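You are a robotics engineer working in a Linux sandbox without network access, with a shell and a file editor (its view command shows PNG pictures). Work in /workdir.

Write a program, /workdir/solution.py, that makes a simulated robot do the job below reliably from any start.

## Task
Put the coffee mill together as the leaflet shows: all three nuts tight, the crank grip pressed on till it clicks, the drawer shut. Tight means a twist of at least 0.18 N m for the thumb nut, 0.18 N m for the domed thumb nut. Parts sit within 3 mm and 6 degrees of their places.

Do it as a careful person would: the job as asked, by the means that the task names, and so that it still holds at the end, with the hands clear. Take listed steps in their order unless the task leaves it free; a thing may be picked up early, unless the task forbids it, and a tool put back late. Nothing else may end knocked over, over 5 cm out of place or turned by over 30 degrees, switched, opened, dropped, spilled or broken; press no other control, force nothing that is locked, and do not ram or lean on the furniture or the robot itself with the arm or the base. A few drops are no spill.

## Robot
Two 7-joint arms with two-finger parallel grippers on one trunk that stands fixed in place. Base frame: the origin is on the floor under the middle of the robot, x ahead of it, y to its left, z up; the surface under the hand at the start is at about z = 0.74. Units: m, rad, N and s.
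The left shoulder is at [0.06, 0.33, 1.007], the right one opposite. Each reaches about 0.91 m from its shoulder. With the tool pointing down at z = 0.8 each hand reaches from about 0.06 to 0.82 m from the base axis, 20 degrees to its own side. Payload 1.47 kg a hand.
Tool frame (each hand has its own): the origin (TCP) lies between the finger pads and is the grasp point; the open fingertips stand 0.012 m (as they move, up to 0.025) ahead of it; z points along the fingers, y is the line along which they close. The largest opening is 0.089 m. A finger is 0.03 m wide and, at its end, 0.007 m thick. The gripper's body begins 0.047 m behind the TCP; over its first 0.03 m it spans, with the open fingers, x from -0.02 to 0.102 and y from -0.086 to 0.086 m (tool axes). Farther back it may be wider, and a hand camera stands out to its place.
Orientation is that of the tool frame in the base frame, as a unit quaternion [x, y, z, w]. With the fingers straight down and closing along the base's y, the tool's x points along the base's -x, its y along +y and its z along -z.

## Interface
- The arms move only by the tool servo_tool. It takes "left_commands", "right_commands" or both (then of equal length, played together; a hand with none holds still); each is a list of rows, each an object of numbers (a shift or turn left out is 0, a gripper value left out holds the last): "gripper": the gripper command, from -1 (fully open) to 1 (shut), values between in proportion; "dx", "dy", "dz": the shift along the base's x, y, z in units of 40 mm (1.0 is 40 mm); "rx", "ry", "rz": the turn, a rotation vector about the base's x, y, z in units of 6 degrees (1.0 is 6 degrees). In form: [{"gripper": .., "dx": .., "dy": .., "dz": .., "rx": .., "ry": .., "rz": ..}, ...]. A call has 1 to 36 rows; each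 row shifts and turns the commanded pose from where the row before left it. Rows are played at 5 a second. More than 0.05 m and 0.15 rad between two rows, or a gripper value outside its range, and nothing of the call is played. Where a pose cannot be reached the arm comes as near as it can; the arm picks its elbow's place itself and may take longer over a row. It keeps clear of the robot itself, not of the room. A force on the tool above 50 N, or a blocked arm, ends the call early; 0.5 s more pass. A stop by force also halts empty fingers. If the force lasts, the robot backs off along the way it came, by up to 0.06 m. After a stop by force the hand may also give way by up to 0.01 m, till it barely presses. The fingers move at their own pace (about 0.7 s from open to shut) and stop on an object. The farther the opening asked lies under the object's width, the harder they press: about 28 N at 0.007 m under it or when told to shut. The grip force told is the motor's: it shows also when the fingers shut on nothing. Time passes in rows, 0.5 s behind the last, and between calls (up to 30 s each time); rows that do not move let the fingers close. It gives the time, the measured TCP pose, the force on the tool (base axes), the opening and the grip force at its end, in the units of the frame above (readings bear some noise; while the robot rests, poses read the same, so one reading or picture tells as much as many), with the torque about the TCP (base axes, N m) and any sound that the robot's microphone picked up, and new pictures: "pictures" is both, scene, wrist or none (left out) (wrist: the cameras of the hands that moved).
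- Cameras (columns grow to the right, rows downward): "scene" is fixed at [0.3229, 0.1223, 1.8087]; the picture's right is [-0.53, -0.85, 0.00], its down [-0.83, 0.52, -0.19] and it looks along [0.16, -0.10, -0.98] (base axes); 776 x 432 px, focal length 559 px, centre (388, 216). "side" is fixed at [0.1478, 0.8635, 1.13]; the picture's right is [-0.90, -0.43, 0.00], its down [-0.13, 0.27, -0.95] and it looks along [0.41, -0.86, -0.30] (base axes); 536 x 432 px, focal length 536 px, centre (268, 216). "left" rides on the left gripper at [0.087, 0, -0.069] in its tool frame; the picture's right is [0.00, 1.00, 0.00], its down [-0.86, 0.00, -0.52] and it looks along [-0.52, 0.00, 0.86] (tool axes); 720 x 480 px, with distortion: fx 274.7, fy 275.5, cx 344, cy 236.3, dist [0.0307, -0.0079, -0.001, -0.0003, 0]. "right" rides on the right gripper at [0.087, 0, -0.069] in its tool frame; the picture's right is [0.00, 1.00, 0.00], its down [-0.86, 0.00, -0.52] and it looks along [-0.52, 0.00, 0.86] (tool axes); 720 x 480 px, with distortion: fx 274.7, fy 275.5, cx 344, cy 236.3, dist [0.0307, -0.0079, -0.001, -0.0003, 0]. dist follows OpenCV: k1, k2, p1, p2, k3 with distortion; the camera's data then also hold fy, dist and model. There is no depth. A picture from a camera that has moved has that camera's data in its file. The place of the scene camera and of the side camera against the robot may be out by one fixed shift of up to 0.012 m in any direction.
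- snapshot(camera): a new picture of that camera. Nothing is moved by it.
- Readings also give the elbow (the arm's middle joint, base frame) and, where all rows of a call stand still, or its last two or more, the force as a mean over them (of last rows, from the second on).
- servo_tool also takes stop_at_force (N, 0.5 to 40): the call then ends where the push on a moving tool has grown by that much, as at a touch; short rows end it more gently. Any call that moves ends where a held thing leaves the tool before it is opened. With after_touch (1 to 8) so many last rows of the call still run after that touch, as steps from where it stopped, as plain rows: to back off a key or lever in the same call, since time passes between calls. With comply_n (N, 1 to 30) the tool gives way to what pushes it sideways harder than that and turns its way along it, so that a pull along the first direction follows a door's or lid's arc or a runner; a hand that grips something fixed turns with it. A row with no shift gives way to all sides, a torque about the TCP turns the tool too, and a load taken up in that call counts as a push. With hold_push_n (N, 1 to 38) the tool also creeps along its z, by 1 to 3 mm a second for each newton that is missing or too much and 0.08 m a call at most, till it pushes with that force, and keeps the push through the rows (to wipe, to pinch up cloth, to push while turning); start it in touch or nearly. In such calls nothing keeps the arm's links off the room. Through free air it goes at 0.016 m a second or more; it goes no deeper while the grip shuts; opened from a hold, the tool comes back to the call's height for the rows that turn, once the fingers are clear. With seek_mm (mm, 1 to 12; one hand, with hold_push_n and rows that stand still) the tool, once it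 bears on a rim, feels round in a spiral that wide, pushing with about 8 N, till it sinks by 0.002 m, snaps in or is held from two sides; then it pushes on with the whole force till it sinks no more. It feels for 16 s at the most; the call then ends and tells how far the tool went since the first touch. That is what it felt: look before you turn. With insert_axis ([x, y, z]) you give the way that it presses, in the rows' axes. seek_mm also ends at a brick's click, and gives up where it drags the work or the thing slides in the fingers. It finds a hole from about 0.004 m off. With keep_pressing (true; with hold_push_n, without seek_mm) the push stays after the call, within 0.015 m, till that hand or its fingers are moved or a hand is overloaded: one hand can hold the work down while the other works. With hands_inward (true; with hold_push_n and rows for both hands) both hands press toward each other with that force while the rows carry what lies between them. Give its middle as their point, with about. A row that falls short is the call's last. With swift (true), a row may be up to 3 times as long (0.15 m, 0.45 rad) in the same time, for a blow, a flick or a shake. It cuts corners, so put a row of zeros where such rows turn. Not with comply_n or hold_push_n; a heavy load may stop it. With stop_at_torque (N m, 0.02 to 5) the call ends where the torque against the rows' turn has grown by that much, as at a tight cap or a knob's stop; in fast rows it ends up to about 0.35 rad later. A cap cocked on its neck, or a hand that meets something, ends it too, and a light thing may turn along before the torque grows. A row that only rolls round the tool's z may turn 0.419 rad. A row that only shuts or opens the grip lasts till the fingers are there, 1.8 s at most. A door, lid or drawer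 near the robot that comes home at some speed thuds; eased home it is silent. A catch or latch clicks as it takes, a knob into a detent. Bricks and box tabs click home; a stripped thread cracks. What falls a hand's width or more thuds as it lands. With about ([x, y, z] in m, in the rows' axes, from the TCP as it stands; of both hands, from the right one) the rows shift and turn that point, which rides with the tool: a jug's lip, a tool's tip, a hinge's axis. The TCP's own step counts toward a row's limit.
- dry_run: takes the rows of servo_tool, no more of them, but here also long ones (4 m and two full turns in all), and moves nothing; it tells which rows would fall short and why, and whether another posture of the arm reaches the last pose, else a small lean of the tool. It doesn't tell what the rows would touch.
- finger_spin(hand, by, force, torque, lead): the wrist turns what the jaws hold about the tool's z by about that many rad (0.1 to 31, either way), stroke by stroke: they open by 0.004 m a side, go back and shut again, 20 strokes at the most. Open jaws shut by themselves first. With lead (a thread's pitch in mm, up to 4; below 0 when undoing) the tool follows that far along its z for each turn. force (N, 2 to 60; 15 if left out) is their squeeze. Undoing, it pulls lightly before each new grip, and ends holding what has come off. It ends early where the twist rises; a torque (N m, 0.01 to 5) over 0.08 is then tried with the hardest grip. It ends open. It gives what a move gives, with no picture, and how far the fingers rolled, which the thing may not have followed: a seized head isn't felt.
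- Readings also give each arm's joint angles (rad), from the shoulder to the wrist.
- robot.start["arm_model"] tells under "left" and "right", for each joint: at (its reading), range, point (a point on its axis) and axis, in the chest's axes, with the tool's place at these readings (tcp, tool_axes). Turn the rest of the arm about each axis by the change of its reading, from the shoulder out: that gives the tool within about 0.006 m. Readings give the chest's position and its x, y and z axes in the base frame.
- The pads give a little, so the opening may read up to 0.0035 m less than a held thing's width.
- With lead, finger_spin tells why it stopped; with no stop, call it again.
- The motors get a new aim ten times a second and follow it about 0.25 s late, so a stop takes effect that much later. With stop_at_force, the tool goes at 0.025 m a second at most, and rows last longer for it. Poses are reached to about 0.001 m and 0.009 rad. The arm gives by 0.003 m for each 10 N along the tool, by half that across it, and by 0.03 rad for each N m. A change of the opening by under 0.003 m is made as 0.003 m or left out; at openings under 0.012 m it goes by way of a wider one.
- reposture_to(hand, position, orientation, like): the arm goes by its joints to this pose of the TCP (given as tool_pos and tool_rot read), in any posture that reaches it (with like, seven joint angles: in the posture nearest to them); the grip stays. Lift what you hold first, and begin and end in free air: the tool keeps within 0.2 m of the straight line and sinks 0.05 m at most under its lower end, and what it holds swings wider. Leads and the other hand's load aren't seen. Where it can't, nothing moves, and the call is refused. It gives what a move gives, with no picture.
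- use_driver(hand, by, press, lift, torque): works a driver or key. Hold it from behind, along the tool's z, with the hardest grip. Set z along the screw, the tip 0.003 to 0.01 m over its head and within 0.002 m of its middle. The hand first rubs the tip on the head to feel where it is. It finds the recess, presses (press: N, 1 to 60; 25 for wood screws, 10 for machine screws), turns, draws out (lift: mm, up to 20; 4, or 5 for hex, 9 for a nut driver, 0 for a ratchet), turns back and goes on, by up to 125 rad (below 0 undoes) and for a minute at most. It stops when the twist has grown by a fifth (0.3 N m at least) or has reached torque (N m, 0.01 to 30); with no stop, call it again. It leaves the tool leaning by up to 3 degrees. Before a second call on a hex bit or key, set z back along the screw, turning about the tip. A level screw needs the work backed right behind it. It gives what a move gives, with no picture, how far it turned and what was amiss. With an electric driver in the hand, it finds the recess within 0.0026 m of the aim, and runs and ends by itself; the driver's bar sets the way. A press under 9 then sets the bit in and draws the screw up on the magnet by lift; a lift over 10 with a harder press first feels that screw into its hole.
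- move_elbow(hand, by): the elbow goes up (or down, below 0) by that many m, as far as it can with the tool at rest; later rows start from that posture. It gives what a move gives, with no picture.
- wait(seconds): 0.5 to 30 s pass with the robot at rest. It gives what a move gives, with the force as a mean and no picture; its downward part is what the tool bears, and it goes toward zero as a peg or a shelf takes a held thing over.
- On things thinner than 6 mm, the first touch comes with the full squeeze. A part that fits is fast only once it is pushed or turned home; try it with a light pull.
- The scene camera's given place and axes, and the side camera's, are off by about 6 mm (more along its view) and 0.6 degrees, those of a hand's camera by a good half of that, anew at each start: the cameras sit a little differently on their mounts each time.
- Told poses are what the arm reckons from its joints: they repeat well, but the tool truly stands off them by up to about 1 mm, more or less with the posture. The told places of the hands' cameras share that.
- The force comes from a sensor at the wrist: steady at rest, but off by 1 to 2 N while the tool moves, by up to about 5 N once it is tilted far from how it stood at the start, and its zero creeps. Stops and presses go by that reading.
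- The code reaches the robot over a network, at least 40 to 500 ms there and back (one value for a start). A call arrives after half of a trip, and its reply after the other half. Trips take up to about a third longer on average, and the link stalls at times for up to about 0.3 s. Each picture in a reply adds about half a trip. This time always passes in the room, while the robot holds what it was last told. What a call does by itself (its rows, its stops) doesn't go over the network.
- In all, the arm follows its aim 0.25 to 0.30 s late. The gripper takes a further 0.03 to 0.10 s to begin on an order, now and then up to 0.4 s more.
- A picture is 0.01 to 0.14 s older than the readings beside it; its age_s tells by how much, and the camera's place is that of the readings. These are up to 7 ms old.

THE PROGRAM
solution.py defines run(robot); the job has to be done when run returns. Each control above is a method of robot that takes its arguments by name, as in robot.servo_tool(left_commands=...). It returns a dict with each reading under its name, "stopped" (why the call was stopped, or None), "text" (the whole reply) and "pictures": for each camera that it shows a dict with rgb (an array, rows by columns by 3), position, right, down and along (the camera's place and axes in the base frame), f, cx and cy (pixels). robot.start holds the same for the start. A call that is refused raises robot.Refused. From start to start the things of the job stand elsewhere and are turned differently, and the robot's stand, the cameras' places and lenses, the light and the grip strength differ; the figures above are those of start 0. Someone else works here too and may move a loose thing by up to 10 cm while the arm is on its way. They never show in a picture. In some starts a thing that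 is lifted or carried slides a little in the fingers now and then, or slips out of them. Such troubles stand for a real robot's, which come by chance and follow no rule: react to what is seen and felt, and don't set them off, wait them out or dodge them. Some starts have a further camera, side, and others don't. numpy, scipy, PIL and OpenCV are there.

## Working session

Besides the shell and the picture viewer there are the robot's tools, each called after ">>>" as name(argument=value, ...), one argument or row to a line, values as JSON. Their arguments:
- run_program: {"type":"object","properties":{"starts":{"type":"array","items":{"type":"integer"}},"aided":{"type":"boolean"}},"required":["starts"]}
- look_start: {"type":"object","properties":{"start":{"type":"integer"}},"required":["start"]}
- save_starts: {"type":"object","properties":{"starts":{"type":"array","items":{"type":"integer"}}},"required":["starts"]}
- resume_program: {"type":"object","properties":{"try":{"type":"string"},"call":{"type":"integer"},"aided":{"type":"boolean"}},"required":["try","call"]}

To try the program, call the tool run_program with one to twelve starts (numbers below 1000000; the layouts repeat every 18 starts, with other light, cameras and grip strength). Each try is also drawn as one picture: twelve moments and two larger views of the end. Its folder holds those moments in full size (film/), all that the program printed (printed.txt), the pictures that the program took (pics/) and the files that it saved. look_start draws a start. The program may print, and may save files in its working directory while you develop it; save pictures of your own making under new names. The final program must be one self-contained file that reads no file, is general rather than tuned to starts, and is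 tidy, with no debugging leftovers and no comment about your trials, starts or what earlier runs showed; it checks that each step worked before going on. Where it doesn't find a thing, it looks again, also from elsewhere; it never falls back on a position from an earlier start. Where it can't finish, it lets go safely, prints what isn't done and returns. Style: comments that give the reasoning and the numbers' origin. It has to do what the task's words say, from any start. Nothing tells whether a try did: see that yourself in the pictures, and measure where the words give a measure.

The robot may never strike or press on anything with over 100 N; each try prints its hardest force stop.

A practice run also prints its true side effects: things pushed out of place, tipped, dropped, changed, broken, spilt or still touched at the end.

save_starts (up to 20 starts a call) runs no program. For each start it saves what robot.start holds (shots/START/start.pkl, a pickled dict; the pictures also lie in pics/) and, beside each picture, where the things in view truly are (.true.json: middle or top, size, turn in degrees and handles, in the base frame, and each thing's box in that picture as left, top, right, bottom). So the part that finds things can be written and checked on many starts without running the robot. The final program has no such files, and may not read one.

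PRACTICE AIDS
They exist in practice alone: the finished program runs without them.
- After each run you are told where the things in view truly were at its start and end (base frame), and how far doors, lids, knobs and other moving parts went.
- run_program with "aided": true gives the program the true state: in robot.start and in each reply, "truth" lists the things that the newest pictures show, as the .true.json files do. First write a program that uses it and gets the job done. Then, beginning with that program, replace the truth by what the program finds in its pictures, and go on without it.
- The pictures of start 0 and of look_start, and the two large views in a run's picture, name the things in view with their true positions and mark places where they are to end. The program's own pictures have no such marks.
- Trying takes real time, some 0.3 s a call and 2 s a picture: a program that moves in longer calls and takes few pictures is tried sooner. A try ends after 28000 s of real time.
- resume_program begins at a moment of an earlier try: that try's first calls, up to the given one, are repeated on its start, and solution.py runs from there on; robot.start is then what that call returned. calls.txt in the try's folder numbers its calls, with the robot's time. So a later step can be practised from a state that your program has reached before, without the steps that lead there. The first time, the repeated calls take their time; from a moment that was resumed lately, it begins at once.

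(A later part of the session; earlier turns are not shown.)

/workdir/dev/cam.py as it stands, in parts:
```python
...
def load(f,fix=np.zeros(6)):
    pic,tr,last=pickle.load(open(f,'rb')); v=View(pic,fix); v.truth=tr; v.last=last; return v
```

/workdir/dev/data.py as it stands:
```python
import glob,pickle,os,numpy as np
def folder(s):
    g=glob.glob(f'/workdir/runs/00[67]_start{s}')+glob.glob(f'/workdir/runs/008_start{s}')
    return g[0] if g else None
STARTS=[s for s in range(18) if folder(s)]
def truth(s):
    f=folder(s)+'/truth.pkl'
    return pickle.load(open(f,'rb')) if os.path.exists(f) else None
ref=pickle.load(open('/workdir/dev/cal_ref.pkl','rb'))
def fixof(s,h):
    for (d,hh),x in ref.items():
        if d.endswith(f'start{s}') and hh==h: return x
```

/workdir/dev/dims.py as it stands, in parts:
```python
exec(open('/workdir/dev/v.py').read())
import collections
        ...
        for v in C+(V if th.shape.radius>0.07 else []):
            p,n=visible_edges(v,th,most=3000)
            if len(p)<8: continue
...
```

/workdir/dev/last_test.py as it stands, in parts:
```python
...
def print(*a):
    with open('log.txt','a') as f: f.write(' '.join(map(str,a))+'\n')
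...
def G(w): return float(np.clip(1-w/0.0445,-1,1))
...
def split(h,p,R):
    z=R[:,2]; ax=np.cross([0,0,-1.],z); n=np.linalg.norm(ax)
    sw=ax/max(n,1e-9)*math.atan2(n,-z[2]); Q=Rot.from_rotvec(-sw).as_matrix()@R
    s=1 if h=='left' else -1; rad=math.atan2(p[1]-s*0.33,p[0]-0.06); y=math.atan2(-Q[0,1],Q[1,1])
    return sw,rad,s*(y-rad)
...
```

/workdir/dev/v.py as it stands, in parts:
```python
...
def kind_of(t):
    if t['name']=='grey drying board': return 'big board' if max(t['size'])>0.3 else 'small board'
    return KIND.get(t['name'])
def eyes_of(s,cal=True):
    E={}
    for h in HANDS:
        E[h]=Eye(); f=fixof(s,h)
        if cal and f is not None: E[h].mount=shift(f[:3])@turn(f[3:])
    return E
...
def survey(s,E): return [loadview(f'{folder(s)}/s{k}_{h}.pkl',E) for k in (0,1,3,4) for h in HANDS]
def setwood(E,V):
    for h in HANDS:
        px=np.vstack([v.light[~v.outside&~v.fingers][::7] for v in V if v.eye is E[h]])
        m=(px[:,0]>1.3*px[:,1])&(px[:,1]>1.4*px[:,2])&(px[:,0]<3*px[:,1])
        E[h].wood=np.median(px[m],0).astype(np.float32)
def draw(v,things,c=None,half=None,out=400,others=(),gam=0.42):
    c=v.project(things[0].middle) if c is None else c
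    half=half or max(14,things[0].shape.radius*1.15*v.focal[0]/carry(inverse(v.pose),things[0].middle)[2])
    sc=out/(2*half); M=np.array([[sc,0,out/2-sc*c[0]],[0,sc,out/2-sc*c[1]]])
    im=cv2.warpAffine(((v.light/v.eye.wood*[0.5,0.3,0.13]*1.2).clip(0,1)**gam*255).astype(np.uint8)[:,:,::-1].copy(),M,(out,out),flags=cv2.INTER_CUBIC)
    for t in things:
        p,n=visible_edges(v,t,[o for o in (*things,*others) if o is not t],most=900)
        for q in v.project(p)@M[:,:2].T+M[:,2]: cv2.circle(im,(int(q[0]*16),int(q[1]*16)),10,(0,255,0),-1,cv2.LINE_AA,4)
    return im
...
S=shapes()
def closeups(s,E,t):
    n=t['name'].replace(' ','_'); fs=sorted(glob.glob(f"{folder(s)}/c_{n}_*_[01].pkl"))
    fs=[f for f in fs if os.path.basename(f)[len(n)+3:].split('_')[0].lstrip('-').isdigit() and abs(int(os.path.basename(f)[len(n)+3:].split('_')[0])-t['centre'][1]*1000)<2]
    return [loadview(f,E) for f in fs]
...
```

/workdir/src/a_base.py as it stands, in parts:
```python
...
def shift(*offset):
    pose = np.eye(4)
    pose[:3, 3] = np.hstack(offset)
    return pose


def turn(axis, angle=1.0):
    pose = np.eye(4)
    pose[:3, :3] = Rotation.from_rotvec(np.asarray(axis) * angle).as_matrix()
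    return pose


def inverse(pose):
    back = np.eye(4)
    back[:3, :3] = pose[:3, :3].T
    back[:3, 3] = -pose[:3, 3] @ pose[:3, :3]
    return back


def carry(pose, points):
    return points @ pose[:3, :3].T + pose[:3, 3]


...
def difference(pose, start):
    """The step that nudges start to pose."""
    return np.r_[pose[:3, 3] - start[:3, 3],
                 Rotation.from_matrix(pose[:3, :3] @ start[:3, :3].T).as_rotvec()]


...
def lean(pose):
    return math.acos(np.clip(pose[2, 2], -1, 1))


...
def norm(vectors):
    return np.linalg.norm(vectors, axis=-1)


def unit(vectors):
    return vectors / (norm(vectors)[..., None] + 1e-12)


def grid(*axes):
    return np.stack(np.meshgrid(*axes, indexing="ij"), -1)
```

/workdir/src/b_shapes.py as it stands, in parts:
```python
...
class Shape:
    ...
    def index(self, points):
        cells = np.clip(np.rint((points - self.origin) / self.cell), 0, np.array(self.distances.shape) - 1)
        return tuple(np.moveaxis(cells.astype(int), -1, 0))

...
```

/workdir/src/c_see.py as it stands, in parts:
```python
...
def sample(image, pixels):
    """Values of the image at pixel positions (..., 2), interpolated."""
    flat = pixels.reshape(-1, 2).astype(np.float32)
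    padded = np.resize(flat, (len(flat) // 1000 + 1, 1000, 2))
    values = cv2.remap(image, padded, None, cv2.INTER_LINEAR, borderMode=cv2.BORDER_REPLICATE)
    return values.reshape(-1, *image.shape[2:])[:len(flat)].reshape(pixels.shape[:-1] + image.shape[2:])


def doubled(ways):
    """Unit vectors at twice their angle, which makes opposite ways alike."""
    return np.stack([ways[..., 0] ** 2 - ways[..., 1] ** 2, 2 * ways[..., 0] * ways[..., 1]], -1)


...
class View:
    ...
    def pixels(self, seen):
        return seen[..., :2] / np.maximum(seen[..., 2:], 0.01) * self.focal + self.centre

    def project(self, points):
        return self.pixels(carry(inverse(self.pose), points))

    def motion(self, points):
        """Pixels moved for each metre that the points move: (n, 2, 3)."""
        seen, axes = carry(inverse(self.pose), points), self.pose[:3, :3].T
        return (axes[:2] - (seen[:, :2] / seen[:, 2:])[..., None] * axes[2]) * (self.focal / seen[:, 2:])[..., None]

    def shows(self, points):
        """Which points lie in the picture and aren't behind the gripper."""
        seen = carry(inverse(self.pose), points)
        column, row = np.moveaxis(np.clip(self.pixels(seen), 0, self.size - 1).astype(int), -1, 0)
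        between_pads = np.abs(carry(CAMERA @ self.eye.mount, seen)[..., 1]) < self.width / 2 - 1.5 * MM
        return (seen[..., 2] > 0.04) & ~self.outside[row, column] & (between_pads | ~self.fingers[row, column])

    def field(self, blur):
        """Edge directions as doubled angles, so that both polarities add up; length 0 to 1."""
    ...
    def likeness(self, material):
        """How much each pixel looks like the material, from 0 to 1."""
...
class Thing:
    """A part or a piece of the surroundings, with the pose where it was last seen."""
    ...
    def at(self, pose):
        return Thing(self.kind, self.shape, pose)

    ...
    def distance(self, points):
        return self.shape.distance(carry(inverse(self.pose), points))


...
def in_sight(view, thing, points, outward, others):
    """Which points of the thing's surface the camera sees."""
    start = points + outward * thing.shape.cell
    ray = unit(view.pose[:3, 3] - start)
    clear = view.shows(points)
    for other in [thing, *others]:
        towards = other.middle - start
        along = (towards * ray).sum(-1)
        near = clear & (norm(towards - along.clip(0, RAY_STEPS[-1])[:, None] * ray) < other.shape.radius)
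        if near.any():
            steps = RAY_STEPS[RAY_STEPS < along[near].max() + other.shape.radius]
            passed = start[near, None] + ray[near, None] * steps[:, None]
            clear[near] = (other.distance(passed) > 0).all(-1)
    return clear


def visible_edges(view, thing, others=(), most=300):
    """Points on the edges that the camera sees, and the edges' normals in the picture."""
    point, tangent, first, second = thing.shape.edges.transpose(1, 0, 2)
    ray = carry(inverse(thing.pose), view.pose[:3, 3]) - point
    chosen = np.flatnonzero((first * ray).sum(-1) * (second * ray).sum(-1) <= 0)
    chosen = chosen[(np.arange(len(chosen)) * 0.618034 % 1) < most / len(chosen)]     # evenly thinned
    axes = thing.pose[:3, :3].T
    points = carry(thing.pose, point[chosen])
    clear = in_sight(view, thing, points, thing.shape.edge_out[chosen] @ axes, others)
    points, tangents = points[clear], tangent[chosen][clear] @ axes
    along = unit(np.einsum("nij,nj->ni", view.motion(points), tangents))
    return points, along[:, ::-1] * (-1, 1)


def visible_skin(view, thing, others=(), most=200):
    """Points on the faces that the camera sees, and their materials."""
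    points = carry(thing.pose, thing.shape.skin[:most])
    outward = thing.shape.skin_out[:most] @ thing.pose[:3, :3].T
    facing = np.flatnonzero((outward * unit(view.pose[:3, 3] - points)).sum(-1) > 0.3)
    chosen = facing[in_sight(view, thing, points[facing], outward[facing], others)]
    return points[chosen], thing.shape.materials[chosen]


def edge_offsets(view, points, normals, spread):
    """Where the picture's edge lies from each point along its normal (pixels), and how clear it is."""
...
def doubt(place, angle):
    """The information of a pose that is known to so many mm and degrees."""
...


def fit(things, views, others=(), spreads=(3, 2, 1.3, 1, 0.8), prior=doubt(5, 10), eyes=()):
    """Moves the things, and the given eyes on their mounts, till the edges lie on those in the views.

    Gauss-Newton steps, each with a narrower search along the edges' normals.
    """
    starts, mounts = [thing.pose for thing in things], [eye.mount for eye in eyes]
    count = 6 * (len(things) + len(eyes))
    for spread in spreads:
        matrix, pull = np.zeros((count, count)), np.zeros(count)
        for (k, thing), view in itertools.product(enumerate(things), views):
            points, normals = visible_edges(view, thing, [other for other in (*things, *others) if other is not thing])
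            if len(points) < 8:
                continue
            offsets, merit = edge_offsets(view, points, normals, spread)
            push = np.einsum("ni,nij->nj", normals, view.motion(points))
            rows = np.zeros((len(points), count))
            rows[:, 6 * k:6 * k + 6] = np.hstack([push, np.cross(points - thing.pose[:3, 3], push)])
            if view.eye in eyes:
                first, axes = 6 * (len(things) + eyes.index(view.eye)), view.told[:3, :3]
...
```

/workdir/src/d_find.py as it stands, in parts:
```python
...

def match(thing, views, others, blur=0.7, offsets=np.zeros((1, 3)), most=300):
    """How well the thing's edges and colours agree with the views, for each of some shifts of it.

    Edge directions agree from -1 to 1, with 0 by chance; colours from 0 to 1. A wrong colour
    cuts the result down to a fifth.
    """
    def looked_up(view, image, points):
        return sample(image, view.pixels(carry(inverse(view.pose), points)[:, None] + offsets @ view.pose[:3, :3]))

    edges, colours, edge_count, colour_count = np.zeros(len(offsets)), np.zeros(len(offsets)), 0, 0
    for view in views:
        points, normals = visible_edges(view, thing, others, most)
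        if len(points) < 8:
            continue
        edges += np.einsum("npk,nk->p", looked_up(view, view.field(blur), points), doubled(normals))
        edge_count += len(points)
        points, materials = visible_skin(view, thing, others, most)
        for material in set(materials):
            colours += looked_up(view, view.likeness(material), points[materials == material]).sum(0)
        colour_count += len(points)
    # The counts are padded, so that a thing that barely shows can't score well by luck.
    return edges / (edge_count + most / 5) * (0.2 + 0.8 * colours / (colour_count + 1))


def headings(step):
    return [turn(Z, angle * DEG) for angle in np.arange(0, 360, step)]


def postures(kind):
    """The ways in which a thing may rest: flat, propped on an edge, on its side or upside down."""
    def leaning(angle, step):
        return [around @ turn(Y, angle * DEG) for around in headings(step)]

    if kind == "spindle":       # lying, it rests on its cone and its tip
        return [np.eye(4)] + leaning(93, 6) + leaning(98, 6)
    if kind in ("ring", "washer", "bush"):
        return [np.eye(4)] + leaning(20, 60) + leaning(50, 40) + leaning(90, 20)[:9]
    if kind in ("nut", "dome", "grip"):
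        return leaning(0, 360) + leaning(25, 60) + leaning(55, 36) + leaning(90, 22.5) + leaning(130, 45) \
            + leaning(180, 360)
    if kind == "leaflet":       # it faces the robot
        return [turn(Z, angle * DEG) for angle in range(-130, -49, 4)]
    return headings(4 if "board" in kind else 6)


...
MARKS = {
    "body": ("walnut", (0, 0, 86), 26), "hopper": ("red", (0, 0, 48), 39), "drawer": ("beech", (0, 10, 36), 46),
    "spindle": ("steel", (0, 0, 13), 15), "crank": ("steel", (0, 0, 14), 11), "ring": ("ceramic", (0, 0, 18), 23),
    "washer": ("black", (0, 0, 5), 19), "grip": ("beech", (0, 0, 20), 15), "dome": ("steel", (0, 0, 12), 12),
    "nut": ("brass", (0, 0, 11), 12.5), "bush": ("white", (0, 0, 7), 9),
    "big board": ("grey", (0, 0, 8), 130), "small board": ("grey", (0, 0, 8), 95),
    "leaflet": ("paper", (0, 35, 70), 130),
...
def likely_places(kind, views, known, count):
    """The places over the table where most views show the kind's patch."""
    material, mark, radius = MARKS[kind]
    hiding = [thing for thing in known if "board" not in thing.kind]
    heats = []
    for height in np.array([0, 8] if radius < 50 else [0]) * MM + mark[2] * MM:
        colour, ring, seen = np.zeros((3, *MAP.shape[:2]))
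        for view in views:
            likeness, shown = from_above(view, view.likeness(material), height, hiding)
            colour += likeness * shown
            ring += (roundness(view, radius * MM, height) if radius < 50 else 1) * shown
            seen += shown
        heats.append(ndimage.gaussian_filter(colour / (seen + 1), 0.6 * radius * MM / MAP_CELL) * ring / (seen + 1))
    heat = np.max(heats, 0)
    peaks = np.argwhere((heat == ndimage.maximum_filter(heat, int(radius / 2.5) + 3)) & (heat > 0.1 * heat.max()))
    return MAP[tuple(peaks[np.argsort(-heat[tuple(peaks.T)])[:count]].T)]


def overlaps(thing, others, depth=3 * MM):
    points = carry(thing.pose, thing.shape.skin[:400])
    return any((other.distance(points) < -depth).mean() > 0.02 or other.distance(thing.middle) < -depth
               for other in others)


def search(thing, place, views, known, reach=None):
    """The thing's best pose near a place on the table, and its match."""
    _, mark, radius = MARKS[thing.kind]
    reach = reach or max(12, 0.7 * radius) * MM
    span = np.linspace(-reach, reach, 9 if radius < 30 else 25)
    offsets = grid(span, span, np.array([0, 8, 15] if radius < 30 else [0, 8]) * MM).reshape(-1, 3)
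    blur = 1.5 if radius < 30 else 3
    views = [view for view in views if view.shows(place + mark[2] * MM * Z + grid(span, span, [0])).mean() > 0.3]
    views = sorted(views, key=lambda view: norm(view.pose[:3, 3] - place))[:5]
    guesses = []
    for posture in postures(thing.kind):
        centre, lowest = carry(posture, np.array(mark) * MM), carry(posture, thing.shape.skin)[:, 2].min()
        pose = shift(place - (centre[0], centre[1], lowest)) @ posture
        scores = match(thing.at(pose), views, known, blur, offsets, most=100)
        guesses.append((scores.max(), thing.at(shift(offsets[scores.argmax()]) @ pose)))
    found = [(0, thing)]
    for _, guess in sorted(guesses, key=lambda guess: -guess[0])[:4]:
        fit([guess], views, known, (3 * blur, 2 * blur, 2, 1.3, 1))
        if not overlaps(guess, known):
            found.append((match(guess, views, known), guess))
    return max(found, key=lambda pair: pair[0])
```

```bash
cd /workdir; python - <<'EOF'
f='src/d_find.py'; s=open(f).read()
a=s.index('def search(')
s=s[:a]+'''def search(thing, place, views, known):
    """The thing's best pose near a place on the table, and its match."""
    _, mark, radius = MARKS[thing.kind]
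    # reach and step of the shifts (mm), heights that it may rest on, blur to bridge the steps (pixels)
    reach, step, levels, blur = (150, 10, [0], 5) if radius > 50 else (28, 4, [0, 8], 2.5) if radius > 25 \\
        else (9, 3, [0, 8, 15], 1.5)
    span = np.arange(-reach, reach + 1, step) * MM
    offsets = grid(span, span, np.array(levels) * MM).reshape(-1, 3)
    views = [view for view in views if view.shows(place + mark[2] * MM * Z + offsets).mean() > 0.3]
    views = sorted(views, key=lambda view: norm(view.pose[:3, 3] - place))[:6]
    guesses = []
    for posture in postures(thing.kind):
        centre, lowest = carry(posture, np.array(mark) * MM), carry(posture, thing.shape.skin)[:, 2].min()
        pose = shift(place - (centre[0], centre[1], lowest)) @ posture
        scores = match(thing.at(pose), views[:4], known, blur, offsets, most=100)
        guesses.append((scores.max(), thing.at(shift(offsets[scores.argmax()]) @ pose)))
    found = [(0, thing)]
    for _, guess in sorted(guesses, key=lambda guess: -guess[0])[:4]:
        fit([guess], views, known, (3 * blur, 2 * blur, blur, 1.3, 1), doubt(2 * step, 3 if radius > 50 else 15))
        if not overlaps(guess, known):
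            found.append((match(guess, views, known)[0], guess))
    return max(found, key=lambda pair: pair[0])
'''
s=s.replace('''    return headings(4 if "board" in kind else 6)''','''    return headings(6)[:30 if kind in ("hopper", "small board") else 60]''')
open(f,'w').write(s)
EOF
cat > /tmp/t3.py <<'EOF'
exec(open('/workdir/dev/v.py').read())
P=pickle.load(open('dev/poses.pkl','rb'))
order=sys.argv[2].split(',')
ALL=['hopper','body','leaflet','big board','small board','drawer','ring','washer','nut','bush','crank','spindle','grip','dome']
def perr(k,a,b):
    sh=S[k]; d=norm(carry(a,sh.middle)-carry(b,sh.middle))*1000
    if sh.turned:
        c=a[:3,2]@b[:3,2]; c=abs(c) if k in('ring','washer','bush') else c
        return d,math.acos(min(1,c))/DEG
    return d,min(norm(difference(a@turn(Z,q),b)[3:])/DEG for q in ((0,np.pi) if k in('hopper','small board') else (0,)))
for s in list(P)[int(sys.argv[1])::2]:
    E=eyes_of(s,False); V=survey(s,E); setwood(E,V); known=[]; out=[]; t0=time.time()
    for k in ALL:
        if k=='drawer':
            E2=eyes_of(s)
            for h in HANDS: E[h].mount=E2[h].mount
        if k in order or k.replace(' ','_') in order:
            t1=time.time(); pl=likely_places(k,V,known,int(sys.argv[3])); R=[search(Thing(k,S[k],np.eye(4)),p,V,known) for p in pl]
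            tp=[p for kk,p in P[s] if kk==k]; false=max([0]+[sc for sc,t in R if min(perr(k,t.pose,p)[0] for p in tp)>15])
            for p in tp:
                g=[(sc,*perr(k,t.pose,p)) for sc,t in R if perr(k,t.pose,p)[0]<15]
                out.append(f"{k[:3]} "+("%.2f/%.0f/%.0f"%max(g) if g else 'MISS')+f" f{false:.2f}")
        known+=[Thing(k,S[k],p) for kk,p in P[s] if kk==k]
    print(s,' | '.join(out),round(time.time()-t0),flush=True)
EOF
export OMP_NUM_THREADS=1 OPENBLAS_NUM_THREADS=1; for i in 0 1; do python /tmp/t3.py $i hopper,body,leaflet,big_board,small_board,drawer 3 > /tmp/o$i 2>&1 & done; wait; cat /tmp/o0 /tmp/o1
```

```text
0 hop 0.47/6/1 f0.08 | bod 0.28/4/179 f0.14 | lea 0.51/5/1 f0.18 | big 0.42/4/0 f0.15 | sma 0.28/8/4 f0.39 | dra 0.46/1/1 f0.14 14
2 hop 0.48/2/1 f0.06 | bod 0.28/3/1 f0.12 | lea MISS f0.06 | big 0.49/3/0 f0.26 | sma MISS f0.47 | dra 0.39/0/0 f0.13 14
4 hop 0.47/3/0 f0.05 | bod MISS f0.13 | lea MISS f0.08 | big MISS f0.29 | sma MISS f0.37 | dra 0.34/1/1 f0.12 13
6 hop 0.54/0/1 f0.05 | bod 0.43/2/1 f0.16 | lea MISS f0.07 | big 0.53/0/1 f0.31 | sma 0.58/1/1 f0.53 | dra 0.39/3/1 f0.10 14
8 hop 0.45/1/1 f0.07 | bod 0.27/5/179 f0.09 | lea MISS f0.50 | big 0.38/1/2 f0.24 | sma 0.31/5/2 f0.38 | dra 0.50/0/1 f0.16 15
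10 hop 0.36/7/1 f0.05 | bod 0.31/3/0 f0.07 | lea 0.53/7/3 f0.09 | big 0.39/3/2 f0.14 | sma 0.40/2/1 f0.46 | dra 0.42/1/1 f0.13 16
12 hop 0.46/4/1 f0.08 | bod 0.35/4/1 f0.16 | lea MISS f0.26 | big 0.46/6/2 f0.19 | sma 0.45/5/1 f0.44 | dra 0.40/1/0 f0.12 17
16 hop 0.47/2/1 f0.06 | bod MISS f0.16 | lea MISS f0.11 | big 0.51/2/1 f0.29 | sma 0.37/3/2 f0.55 | dra 0.46/2/1 f0.11 16
1 hop 0.44/5/1 f0.06 | bod 0.40/4/180 f0.11 | lea MISS f0.06 | big 0.33/2/3 f0.20 | sma 0.38/4/4 f0.53 | dra 0.34/3/1 f0.21 15
3 hop 0.42/4/2 f0.08 | bod 0.30/7/90 f0.05 | lea MISS f0.55 | big 0.36/5/2 f0.18 | sma 0.36/4/3 f0.42 | dra 0.44/1/1 f0.18 13
5 hop 0.42/3/2 f0.05 | bod 0.30/5/1 f0.09 | lea MISS f0.22 | big 0.35/9/2 f0.19 | sma 0.34/6/5 f0.39 | dra 0.40/0/1 f0.17 14
7 hop 0.46/2/1 f0.04 | bod 0.33/3/89 f0.17 | lea 0.39/7/5 f0.10 | big 0.45/2/1 f0.27 | sma 0.38/3/1 f0.45 | dra 0.40/2/1 f0.10 14
9 hop 0.35/7/1 f0.08 | bod 0.39/4/180 f0.11 | lea 0.45/7/5 f0.08 | big 0.32/5/2 f0.19 | sma 0.54/4/0 f0.38 | dra 0.39/1/1 f0.17 15
11 hop 0.49/3/1 f0.06 | bod 0.29/4/180 f0.11 | lea MISS f0.17 | big 0.40/3/1 f0.16 | sma 0.38/8/90 f0.40 | dra 0.43/3/1 f0.14 16
13 hop 0.45/7/0 f0.05 | bod MISS f0.09 | lea 0.53/4/1 f0.07 | big 0.35/4/1 f0.15 | sma 0.40/3/1 f0.37 | dra 0.43/1/2 f0.14 17
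17 hop 0.47/4/0 f0.07 | bod 0.41/4/180 f0.10 | lea MISS f0.16 | big 0.42/2/1 f0.19 | sma 0.49/3/2 f0.45 | dra 0.41/2/2 f0.14 18
```

```bash
cd /workdir; python - <<'EOF'
f='src/d_find.py'; s=open(f).read()
a=s.index('def overlaps('); b=s.index('def search(')
s=s[:a]+'''def overlaps(thing, others):
    """Whether the thing would reach into another one, by more than a fit may be off."""
    inner = carry(thing.pose, thing.shape.skin[:500] - 2 * MM * thing.shape.skin_out[:500])
    return any((other.distance(inner) < -1 * MM).mean() > 0.06 for other in others)


'''+s[b:]
s=s.replace('''hiding = [thing for thing in known if "board" not in thing.kind]''','''hiding = [thing for thing in known if "board" not in thing.kind or "board" in kind]''')
open(f,'w').write(s)
EOF
export OMP_NUM_THREADS=1 OPENBLAS_NUM_THREADS=1; for i in 0 1; do python /tmp/t3.py $i ring,washer,nut,bush,crank,spindle,grip,dome 8 > /tmp/o$i 2>&1 & done; wait; cat /tmp/o0 /tmp/o1
```

```text
0 rin 0.67/1/3 f0.30 | was 0.56/1/8 f0.18 | nut 0.58/1/3 f0.19 | nut 0.53/0/1 f0.19 | bus 0.66/5/20 f0.42 | cra 0.52/0/2 f0.18 | spi 0.42/0/0 f0.20 | gri 0.53/0/1 f0.20 | dom 0.42/1/7 f0.23 43
2 rin 0.64/0/0 f0.21 | was 0.61/0/1 f0.17 | nut 0.53/0/3 f0.21 | nut 0.56/0/2 f0.21 | bus 0.56/0/2 f0.36 | cra 0.52/0/5 f0.18 | spi 0.30/0/0 f0.16 | gri 0.53/0/1 f0.16 | dom 0.41/2/167 f0.19 41
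4 rin 0.62/0/1 f0.23 | was 0.44/0/0 f0.17 | nut 0.52/0/1 f0.19 | nut 0.52/0/2 f0.19 | bus 0.65/1/6 f0.31 | cra 0.54/1/2 f0.16 | spi 0.40/0/0 f0.20 | gri 0.47/0/2 f0.15 | dom 0.36/0/1 f0.19 42
6 rin 0.64/0/3 f0.41 | was 0.70/0/1 f0.21 | nut 0.58/1/6 f0.20 | nut 0.62/0/1 f0.20 | bus 0.44/1/5 f0.36 | cra 0.53/1/4 f0.22 | spi 0.32/1/3 f0.14 | gri 0.40/0/1 f0.17 | dom 0.41/1/4 f0.19 43
8 rin 0.68/0/1 f0.34 | was 0.66/0/2 f0.15 | nut 0.57/0/2 f0.12 | nut 0.52/0/2 f0.12 | bus 0.54/0/4 f0.32 | cra 0.57/0/0 f0.22 | spi 0.36/2/3 f0.16 | gri MISS f0.19 | dom 0.42/3/13 f0.23 39
10 rin 0.74/3/7 f0.32 | was 0.63/0/2 f0.24 | nut 0.31/3/76 f0.12 | nut 0.49/0/1 f0.12 | bus 0.64/0/1 f0.36 | cra 0.48/0/1 f0.19 | spi 0.38/0/0 f0.16 | gri 0.31/0/0 f0.20 | dom 0.42/5/26 f0.22 38
12 rin 0.70/0/1 f0.37 | was 0.62/0/2 f0.15 | nut 0.32/4/177 f0.14 | nut 0.60/0/2 f0.14 | bus 0.67/2/14 f0.46 | cra 0.57/0/0 f0.20 | spi 0.34/1/8 f0.16 | gri 0.30/0/1 f0.22 | dom 0.38/2/10 f0.15 40
16 rin 0.70/1/2 f0.29 | was 0.68/0/5 f0.17 | nut 0.33/4/178 f0.20 | nut 0.61/1/10 f0.20 | bus 0.62/0/1 f0.39 | cra 0.32/9/17 f0.16 | spi 0.32/0/0 f0.17 | gri 0.30/6/107 f0.14 | dom 0.42/3/17 f0.20 43
1 rin 0.67/0/0 f0.41 | was 0.64/2/14 f0.14 | nut 0.52/0/3 f0.20 | nut 0.58/0/4 f0.20 | bus 0.60/3/27 f0.38 | cra 0.55/0/3 f0.17 | spi 0.45/0/0 f0.17 | gri 0.40/1/1 f0.21 | dom 0.40/1/1 f0.17 43
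3 rin 0.71/2/15 f0.35 | was 0.72/0/2 f0.21 | nut 0.58/0/2 f0.16 | nut 0.54/0/4 f0.16 | bus 0.63/1/9 f0.36 | cra 0.58/0/0 f0.16 | spi 0.42/1/0 f0.16 | gri 0.43/0/0 f0.15 | dom 0.47/3/13 f0.20 39
5 rin 0.62/0/1 f0.24 | was 0.67/0/0 f0.18 | nut 0.53/0/6 f0.17 | nut 0.32/0/1 f0.17 | bus 0.49/0/1 f0.36 | cra 0.55/0/1 f0.21 | spi 0.43/1/0 f0.16 | gri 0.49/0/3 f0.17 | dom 0.43/3/14 f0.14 41
7 rin 0.66/2/4 f0.27 | was 0.40/1/5 f0.13 | nut 0.56/0/1 f0.17 | nut 0.59/1/3 f0.17 | bus 0.67/1/4 f0.32 | cra MISS f0.21 | spi 0.41/0/0 f0.14 | gri 0.52/1/2 f0.21 | dom 0.44/0/1 f0.00 44
9 rin 0.63/0/1 f0.36 | was 0.67/0/1 f0.15 | nut 0.35/8/44 f0.22 | nut 0.55/0/6 f0.22 | bus 0.46/2/87 f0.32 | cra 0.52/0/1 f0.21 | spi MISS f0.16 | gri 0.54/0/2 f0.23 | dom 0.34/1/176 f0.24 41
11 rin 0.65/0/1 f0.30 | was 0.61/0/1 f0.14 | nut 0.51/2/17 f0.18 | nut 0.57/1/8 f0.18 | bus 0.63/2/23 f0.43 | cra 0.41/1/180 f0.29 | spi 0.43/0/0 f0.16 | gri 0.51/1/2 f0.20 | dom 0.42/3/15 f0.21 38
13 rin 0.62/0/0 f0.16 | was 0.58/0/2 f0.18 | nut 0.53/0/0 f0.18 | nut 0.52/2/10 f0.18 | bus 0.65/1/13 f0.37 | cra 0.37/9/179 f0.08 | spi 0.45/0/0 f0.22 | gri 0.52/0/1 f0.14 | dom 0.44/4/15 f0.34 41
17 rin 0.59/0/3 f0.37 | was 0.70/0/0 f0.11 | nut 0.54/0/1 f0.18 | nut 0.40/4/128 f0.18 | bus 0.51/0/0 f0.42 | cra 0.55/0/0 f0.15 | spi 0.46/1/0 f0.18 | gri 0.46/0/0 f0.15 | dom 0.43/5/17 f0.09 43
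```

```bash
cd /workdir; cat > /tmp/t4.py <<'EOF'
exec(open('/workdir/dev/v.py').read())
P=pickle.load(open('dev/poses.pkl','rb'))
def perr(k,a,b):
    sh=S[k]; d=norm(carry(a,sh.middle)-carry(b,sh.middle))*1000
    if sh.turned:
        c=a[:3,2]@b[:3,2]; c=abs(c) if k in('ring','washer','bush') else c
        return d,math.acos(min(1,c))/DEG
    return d,norm(difference(a,b)[3:])/DEG
def feats(th,V,others):
    out=[]
    for v in V:
        p,n=visible_edges(v,th,others,most=4000)
        if len(p)<8: out.append(np.zeros(8)); continue
        uv=v.project(p); _,i=np.unique(np.c_[np.rint(uv/2.5)],axis=0,return_index=True); p,n=p[i],n[i]
        r=(sample(v.field(0.7),v.project(p))*doubled(n)).sum(-1); m=edge_offsets(v,p,n,1.0)[1]
        q,mat=visible_skin(v,th,others,300); L=v.likeness(MARKS[th.kind][0]); c=sample(L,v.project(q)).mean() if len(q) else 0
        pts=carry(th.pose,th.shape.skin); px=np.rint(v.project(pts[v.shows(pts)])).astype(int); M=np.zeros(L.shape,np.uint8); M[px[:,1],px[:,0]]=1; M=cv2.morphologyEx(M,cv2.MORPH_CLOSE,np.ones((5,5)))
        R=cv2.dilate(M,np.ones((9,9)))-cv2.dilate(M,np.ones((3,3)))
        out.append([len(p),r.sum(),m.sum(),c,M.sum(),L[M>0].sum(),R.sum(),L[R>0].sum()])
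    return np.array(out)
res=[]
for s in list(P)[int(sys.argv[1])::2]:
    E=eyes_of(s); V=survey(s,E); setwood(E,V); T=[Thing(k,S[k],p) for k,p in P[s]]; TT=[t for t in truth(s) if kind_of(t)]
    for th,t in zip(T,TT):
        k=th.kind
        if k not in('nut','bush','dome','grip','crank','washer','ring'): continue
        C=closeups(s,E,t)
        if len(C)<2: continue
        others=[o for o in T if o is not th and norm(o.middle-th.middle)<0.25]
        mark=np.array(MARKS[k][1])*MM; place=carry(th.pose,mark)+[0.002,-0.001,0]; place[2]=TABLE
        W=C+sorted([v for v in V if v.shows(th.middle)],key=lambda v:norm(v.pose[:3,3]-place))[:3]
        fit([th],W,others,prior=doubt(1,3))
        span=np.arange(-7.5,8,2.5)*MM; offsets=grid(span,span,np.array([0,4,8,15])*MM).reshape(-1,3); G=[]
        for po in postures(k):
            ce,lo=carry(po,mark),carry(po,th.shape.skin)[:,2].min(); pose=shift(place-(ce[0],ce[1],lo))@po
            sc=match(th.at(pose),W,others,2,offsets,most=100); G.append((sc.max(),th.at(shift(offsets[sc.argmax()])@pose)))
        G.sort(key=lambda g:-g[0]); H=[]
        for i,(sc,g) in enumerate(G[:14]):
            fit([g],W,others,(4,3,2,1.3,1),doubt(5,15)); H.append((i,perr(k,g.pose,th.pose),g.pose,match(g,W,others)[0],feats(g,W,others)))
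        H.append((99,(0,0),th.pose,match(th,W,others)[0],feats(th,W,others)))
        res.append((s,k,t['tilt'],H))
pickle.dump(res,open(f'/tmp/h{sys.argv[1]}.pkl','wb'))
EOF
export OMP_NUM_THREADS=1 OPENBLAS_NUM_THREADS=1; time (for i in 0 1; do python /tmp/t4.py $i > /tmp/o$i 2>&1 & done; wait); cat /tmp/o0 /tmp/o1
cat > /tmp/t5.py <<'EOF'
import pickle,numpy as np
R=pickle.load(open('/tmp/h0.pkl','rb'))+pickle.load(open('/tmp/h1.pkl','rb'))
ok=lambda h:h[1][0]<3 and h[1][1]<14
print('first good rank>2:',[(s,k,t,min(h[0] for h in H if ok(h))) for s,k,t,H in R if min(h[0] for h in H if ok(h))>2])
F={'match':lambda h:h[3]}
for tau in (0,0.15,0.3):
    F[f'r{tau}']=lambda h,tau=tau:(h[4][:,1]-tau*h[4][:,0]).sum()
    F[f'r{tau}c']=lambda h,tau=tau:(h[4][:,1]-tau*h[4][:,0]).sum()*(0.2+h[4][:,5].sum()/h[4][:,4].sum())
for tau in (0.2,0.35,0.5):
    F[f'm{tau}']=lambda h,tau=tau:(h[4][:,2]-tau*h[4][:,0]).sum()
    F[f'm{tau}cc']=lambda h,tau=tau:(h[4][:,2]-tau*h[4][:,0]).sum()*(1.2+h[4][:,5].sum()/h[4][:,4].sum()-h[4][:,7].sum()/h[4][:,6].sum())
for n,f in F.items():
    m=[(max(f(h) for h in H if ok(h))/max([f(h) for h in H if h[1][0]>4 or h[1][1]>25]+[1e-3]),s,k,t) for s,k,t,H in R]; m.sort()
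    print(n,' '.join(f'{a:.2f}:{s}{k}{t}' for a,s,k,t in m[:7]),'med %.2f'%np.median([a[0] for a in m]))
EOF
python /tmp/t5.py
```

```text
first good rank>2: [(2, 'crank', 32, 99), (2, 'dome', 173, 3), (10, 'nut', 90, 99), (16, 'crank', 0, 13), (16, 'nut', 90, 10), (16, 'dome', 0, 3), (16, 'grip', 87, 8), (1, 'bush', 34, 3), (3, 'dome', 0, 99), (5, 'nut', 90, 99), (9, 'bush', 90, 3), (9, 'nut', 51, 3), (11, 'crank', 0, 99), (17, 'nut', 90, 99)]
match 0.82:17nut90 0.88:5nut90 0.90:1bush34 0.93:10nut90 0.96:9dome173 0.96:11bush0 0.96:8dome0 med 1.20
r0 0.71:7nut0 0.71:11nut0 0.72:8nut0 0.72:6nut0 0.72:11nut0 0.73:1nut0 0.74:8nut0 med 1.13
r0c 0.71:11nut0 0.71:7nut0 0.72:8nut0 0.72:11nut0 0.73:6nut0 0.73:8nut0 0.74:3nut0 med 1.16
r0.15 0.71:11nut0 0.72:7nut0 0.73:8nut0 0.73:11nut0 0.74:6nut0 0.75:8nut0 0.75:3nut0 med 1.24
r0.15c 0.71:11nut0 0.72:7nut0 0.73:8nut0 0.74:11nut0 0.74:8nut0 0.75:3nut0 0.75:6nut0 med 1.24
r0.3 0.71:17nut90 0.72:11nut0 0.73:7nut0 0.74:8nut0 0.75:11nut0 0.76:3nut0 0.76:8nut0 med 1.41
r0.3c 0.72:11nut0 0.74:7nut0 0.75:8nut0 0.75:11nut0 0.76:17nut90 0.76:8nut0 0.76:3nut0 med 1.49
m0.2 0.91:8nut0 0.91:1nut0 0.94:11nut0 0.95:6nut0 0.95:13dome0 0.97:7nut0 0.99:7dome9 med 1.42
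m0.2cc 0.91:8nut0 0.92:1nut0 0.94:11nut0 0.95:6nut0 0.95:13dome0 0.98:7nut0 0.99:7dome9 med 1.46
m0.35 1.00:8nut0 1.04:13dome0 1.07:11bush0 1.07:11nut0 1.11:7dome9 1.11:1nut0 1.13:6nut0 med 1.85
m0.35cc 1.00:8nut0 1.04:13dome0 1.07:11nut0 1.11:7dome9 1.12:1nut0 1.13:11bush0 1.14:6nut0 med 1.89
m0.5 -20221.31:12grip0 -9152.68:16grip87 -8474.95:10dome0 -1462.40:16dome0 -991.24:1dome0 1.16:11bush0 1.27:8nut0 med 8.49
m0.5cc -24311.70:12grip0 -10656.08:16grip87 -10108.76:10dome0 -1731.83:16dome0 -1691.93:1dome0 1.22:11bush0 1.27:8nut0 med 8.64
real	1m45.073s
user	3m27.646s
sys	0m0.576s
```

```bash
cd /workdir; python - <<'EOF'
f='src/c_see.py'; s=open(f).read()
a=s.index('def visible_edges('); b=s.index('def visible_skin(')
s=s[:a]+'''def visible_edges(view, thing, others=(), pitch=2.5):
    """Points on the edges that the camera sees, some pixels apart, and the edges' normals in the picture."""
    point, tangent, first, second = thing.shape.edges.transpose(1, 0, 2)
    ray = carry(inverse(thing.pose), view.pose[:3, 3]) - point
    chosen = np.flatnonzero((first * ray).sum(-1) * (second * ray).sum(-1) <= 0)
    share = 2 * thing.shape.cell * view.focal[0] / norm(ray[chosen]) / pitch
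    chosen = chosen[np.arange(len(chosen)) * 0.618034 % 1 < share]      # the golden ratio thins evenly
    axes = thing.pose[:3, :3].T
    points = carry(thing.pose, point[chosen])
    clear = np.flatnonzero(in_sight(view, thing, points, thing.shape.edge_out[chosen] @ axes, others))
    # Edges that fall together in the picture count once.
    clear = clear[np.unique(np.rint(view.project(points[clear]) / pitch) @ (1, 1000), return_index=True)[1]]
    along = unit(np.einsum("nij,nj->ni", view.motion(points[clear]), tangent[chosen[clear]] @ axes))
    return points[clear], along[:, ::-1] * (-1, 1)


'''+s[b:]
s=s.replace('''visible_edges(view, thing, [other for other in (*things, *others) if other is not thing])''','''visible_edges(view, thing, (*things, *others))''')
s=s.replace('''    for other in [thing, *others]:
''','''    for other in {thing, *others}:
''')
open(f,'w').write(s)
f='src/d_find.py'; s=open(f).read()
a=s.index('def match('); b=s.index('def headings(')
s=s[:a]+'''def agreement(thing, views, others, blur, pitch, offsets):
    """How the thing agrees with the views at each of some shifts of it.

    Gives the summed agreement of the edge directions (-1 to 1 each, 0 by chance), their number,
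    and a factor for the colours that goes down to a fifth where they are all wrong.
    """
    def looked_up(view, image, points):
        return sample(image, view.pixels(carry(inverse(view.pose), points)[:, None] + offsets @ view.pose[:3, :3]))

    edges, colours, edge_count, colour_count = np.zeros(len(offsets)), np.zeros(len(offsets)), 0, 0
    for view in views:
        points, normals = visible_edges(view, thing, others, pitch)
        if len(points) < 5:
            continue
        edges += np.einsum("npk,nk->p", looked_up(view, view.field(blur), points), doubled(normals))
        edge_count += len(points)
        points, materials = visible_skin(view, thing, others)
        for material in set(materials):
            colours += looked_up(view, view.likeness(material), points[materials == material]).sum(0)
        colour_count += len(points)
    return edges, edge_count, 0.2 + 0.8 * colours / (colour_count + 1)


def match(thing, views, others):
    """How sure it is that the thing is there: over 0.3 as a rule if it is, under 0.25 if not."""
    edges, count, colour = agreement(thing, views, others, 0.7, 2.5, np.zeros((1, 3)))
    return edges[0] / (count + 25) * colour[0]      # the 25 keeps a few lucky points from scoring well


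def evidence(thing, views, others):
    """How much of the pictures' edges the pose explains, which tells one posture from another."""
    seen = [(view, *visible_edges(view, thing, others)) for view in views]
    return sum((edge_offsets(view, points, normals, 1)[1] - 0.3).sum() for view, points, normals in seen if len(points))


def steadiness(thing, others):
    """1 for a thing that rests, down to a half for one that would float, sink in or topple."""
    points = carry(thing.pose, thing.shape.skin)
    gaps = np.min([points[:, 2] - TABLE] + [other.distance(points) + (other.distance(points) > 5 * MM)
                                           for other in others], 0)
    touching = points[gaps < gaps.min() + 1.5 * MM, :2] / MM
    overhang = -cv2.pointPolygonTest(cv2.convexHull(touching.astype(np.float32)), tuple(points[:, :2].mean(0) / MM), True)
    return 0.5 + 0.5 / (1 + (gaps.min() / (2.5 * MM)) ** 2 + (max(overhang, 0) / 5) ** 2)


'''+s[b:]
a=s.index('def search(')
s=s[:a]+'''def search(thing, place, views, known, tries=4):
    """The thing in its best pose near a place on the table."""
    _, mark, radius = MARKS[thing.kind]
    # reach and step of the shifts (mm), heights that it may rest on, blur to bridge the steps (pixels)
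    reach, step, levels, blur = (150, 10, [0], 5) if radius > 50 else (28, 4, [0, 8], 2.5) if radius > 25 \\
        else (9, 3, [0, 4, 8, 15], 1.5)
    span = np.arange(-reach, reach + 1, step) * MM
    offsets = grid(span, span, np.array(levels) * MM).reshape(-1, 3)
    views = [view for view in views if view.shows(place + mark[2] * MM * Z + offsets).mean() > 0.3]
    views = sorted(views, key=lambda view: norm(view.pose[:3, 3] - place))[:5]
    known = [other for other in known if norm(other.middle - place) < other.shape.radius + 0.15 + reach * MM]
    guesses = []
    for posture in postures(thing.kind):
        centre, lowest = carry(posture, np.array(mark) * MM), carry(posture, thing.shape.skin)[:, 2].min()
        pose = shift(place - (centre[0], centre[1], lowest)) @ posture
        edges, count, colour = agreement(thing.at(pose), views[:4], known, blur, 2.5 * blur, offsets)
        scores = (edges - 0.1 / blur * count) * colour
        guesses.append((scores.max(), thing.at(shift(offsets[scores.argmax()]) @ pose)))
    fitted = []
    for _, level in sorted(guesses, key=lambda guess: -guess[0])[:tries]:
        fit([level], views, known, (3 * blur, 2 * blur, blur, 1), doubt((2 * step, 2 * step, 2), (0.5, 0.5, 15)))
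        fitted.append(level)
        if radius < 50 and thing.kind != "body":
            fitted.append(thing.at(level.pose))
            fit(fitted[-1:], views, known, (3, 2, 1.3, 1), doubt(5, 15))
    fitted = [guess for guess in fitted if not overlaps(guess, known)]
    return max(fitted, key=lambda guess: max(evidence(guess, views, known), 1) * steadiness(guess, known), default=None)
'''
s=s.replace('''    if kind == "leaflet":''','''    if kind == "crank":
        return [around @ turn(X, roll * DEG) for around in headings(6) for roll in (0, -25, 25)]
    if kind == "leaflet":''')
open(f,'w').write(s)
EOF
sed -i 's/,most=900)/,2)/; s/,most=3000)/,1.5)/' dev/v.py dev/dims.py
cat >> dev/v.py <<'EOF'
def perr(k,a,b):
    sh=S[k]; d=norm(carry(a,sh.middle)-carry(b,sh.middle))*1000
    if sh.turned:
        c=a[:3,2]@b[:3,2]; c=abs(c) if k in('ring','washer','bush') else c
        return d,math.acos(min(1,c))/DEG
    return d,min(norm(difference(a@turn(Z,q),b)[3:])/DEG for q in ((0,np.pi) if k in('hopper','small board') else (0,)))
EOF
cat > /tmp/t4.py <<'EOF'
exec(open('/workdir/dev/v.py').read())
P=pickle.load(open('dev/poses.pkl','rb'))
for s in list(P)[int(sys.argv[1])::2]:
    E=eyes_of(s); V=survey(s,E); setwood(E,V); T=[Thing(k,S[k],p) for k,p in P[s]]; TT=[t for t in truth(s) if kind_of(t)]; out=[]; t0=time.time()
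    for th,t in zip(T,TT):
        k=th.kind
        if k not in sys.argv[2].split(','): continue
        C=closeups(s,E,t)
        if len(C)<2: continue
        others=[o for o in T if o is not th]
        mark=np.array(MARKS[k][1])*MM; place=carry(th.pose,mark)+[0.002,-0.001,0]; place[2]=TABLE
        g=search(th,place,C+V,others,int(sys.argv[3]))
        if g is None: out.append(k+' NONE'); continue
        d=norm(g.middle-t['centre'])*1000; dl=lean(g.pose)/DEG; dl=min(dl,180-dl) if k in('ring','washer','bush') else dl; e=perr(k,g.pose,th.pose)
        if d>1.8 or abs(dl-t['tilt'])>4 or e[1]>10: out.append(f"{k} d{d:.1f} tilt{dl:.0f}/{t['tilt']} e{e[1]:.0f} st{steadiness(g,others):.2f}/{steadiness(th,others):.2f} ev{evidence(g,C,others):.0f}/{evidence(th,C,others):.0f}")
    print(s,' | '.join(out),round(time.time()-t0),flush=True)
EOF
export OMP_NUM_THREADS=1 OPENBLAS_NUM_THREADS=1; for i in 0 1; do python /tmp/t4.py $i nut,bush,dome,grip,crank,washer,ring,spindle,drawer,hopper,body 16 > /tmp/o$i 2>&1 & done; wait; cat /tmp/o0 /tmp/o1
```

```text
0 body d1.0 tilt0/0 e180 st1.00/1.00 ev300/326 | bush d3.0 tilt20/0 e19 st0.91/0.70 ev53/57 | crank d2.5 tilt2/8 e6 st0.84/0.51 ev127/125 | drawer d3.0 tilt1/0 e2 st0.93/0.93 ev198/323 45
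2 spindle d2.0 tilt0/0 e0 st0.93/0.90 ev48/44 | drawer d19.4 tilt2/0 e180 st0.93/0.93 ev141/275 | dome d2.8 tilt180/173 e7 st0.76/0.77 ev58/45 40
4 drawer d2.6 tilt0/0 e1 st0.93/0.51 ev443/241 | nut d0.9 tilt4/0 e2 st0.93/0.93 ev69/68 | nut d1.2 tilt4/0 e5 st0.93/0.93 ev70/57 42
6 ring d1.8 tilt12/11 e4 st1.00/1.00 ev175/135 | washer d2.0 tilt5/0 e7 st0.90/0.93 ev76/54 | crank d2.1 tilt7/8 e4 st0.93/0.93 ev161/142 | drawer d2.8 tilt0/0 e1 st0.70/0.70 ev452/267 | nut d1.2 tilt10/0 e11 st0.88/0.70 ev51/56 | grip d1.9 tilt0/0 e2 st0.99/0.95 ev64/54 42
8 body d0.5 tilt0/0 e180 st0.98/0.98 ev393/244 | spindle d1.9 tilt101/101 e2 st1.00/0.50 ev2/-20 | crank d2.3 tilt7/0 e9 st0.70/0.70 ev102/134 | drawer d3.3 tilt1/0 e2 st0.93/0.93 ev198/373 44
10 bush d0.6 tilt8/0 e4 st0.90/0.93 ev53/48 | drawer d2.4 tilt1/0 e2 st0.93/0.62 ev315/318 | nut d3.3 tilt17/90 e73 st0.96/0.94 ev13/28 | dome d0.7 tilt175/0 e178 st0.93/0.79 ev22/23 48
12 spindle d3.4 tilt101/101 e5 st0.93/0.83 ev26/-11 | ring d1.2 tilt7/0 e7 st0.60/0.53 ev152/156 | drawer d3.9 tilt1/0 e1 st0.93/0.70 ev184/229 47
16 spindle d2.1 tilt0/0 e0 st0.93/0.93 ev67/64 | crank d1.5 tilt7/0 e8 st0.51/0.93 ev124/152 | nut d4.1 tilt137/90 e100 st0.86/0.96 ev12/36 | nut d1.0 tilt5/0 e2 st0.93/0.70 ev69/68 | dome d5.1 tilt31/0 e30 st0.93/0.93 ev18/22 48
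1 body d1.8 tilt0/0 e180 st1.00/1.00 ev301/255 | spindle d2.2 tilt0/0 e0 st0.93/0.93 ev61/43 | nut d1.8 tilt2/0 e0 st0.93/0.93 ev39/27 | nut d1.7 tilt175/0 e178 st0.96/0.98 ev54/40 46
3 body d2.1 tilt0/0 e0 st0.99/0.99 ev375/260 | ring d2.0 tilt4/0 e4 st0.54/0.53 ev189/163 | bush d1.5 tilt17/0 e10 st0.83/0.70 ev46/50 | drawer d2.7 tilt1/0 e0 st0.93/0.51 ev314/235 | nut d2.2 tilt0/0 e7 st0.93/0.86 ev71/60 41
5 body d0.7 tilt0/0 e180 st1.00/0.99 ev450/417 | drawer d2.0 tilt1/0 e1 st0.93/0.50 ev351/323 | nut d4.7 tilt90/90 e178 st0.97/0.98 ev26/37 43
7 crank d1.2 tilt6/12 e6 st0.52/0.87 ev130/169 | drawer d4.8 tilt2/0 e1 st0.52/0.50 ev179/234 | nut d1.1 tilt4/0 e4 st0.93/0.93 ev69/59 48
9 body d1.5 tilt0/0 e180 st0.99/0.95 ev341/287 | washer d0.9 tilt4/0 e6 st0.93/0.57 ev108/76 | nut d1.8 tilt55/51 e4 st1.00/0.99 ev47/44 | dome d0.3 tilt180/173 e4 st1.00/0.91 ev51/45 47
11 bush d2.1 tilt24/0 e23 st0.87/0.93 ev44/39 | crank d1.6 tilt5/0 e5 st0.68/0.52 ev148/158 | drawer d3.1 tilt5/6 e1 st0.99/0.74 ev240/211 | nut d1.8 tilt6/0 e3 st0.91/0.93 ev67/59 | nut d0.7 tilt5/0 e0 st0.93/0.75 ev74/70 | dome d0.7 tilt5/0 e6 st0.93/0.93 ev47/19 48
13 washer d1.9 tilt4/0 e3 st0.93/0.93 ev99/96 | crank d2.0 tilt8/11 e4 st0.93/0.51 ev124/142 | drawer d19.8 tilt1/0 e179 st0.51/0.92 ev122/233 | dome d1.7 tilt178/0 e177 st0.93/0.93 ev46/40 | grip d2.0 tilt2/0 e3 st0.93/0.93 ev77/70 46
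17 crank d2.2 tilt1/0 e1 st0.97/1.00 ev156/152 | drawer d3.2 tilt7/8 e2 st0.99/0.60 ev378/285 | nut d3.0 tilt174/90 e80 st0.93/0.92 ev25/30 47
```

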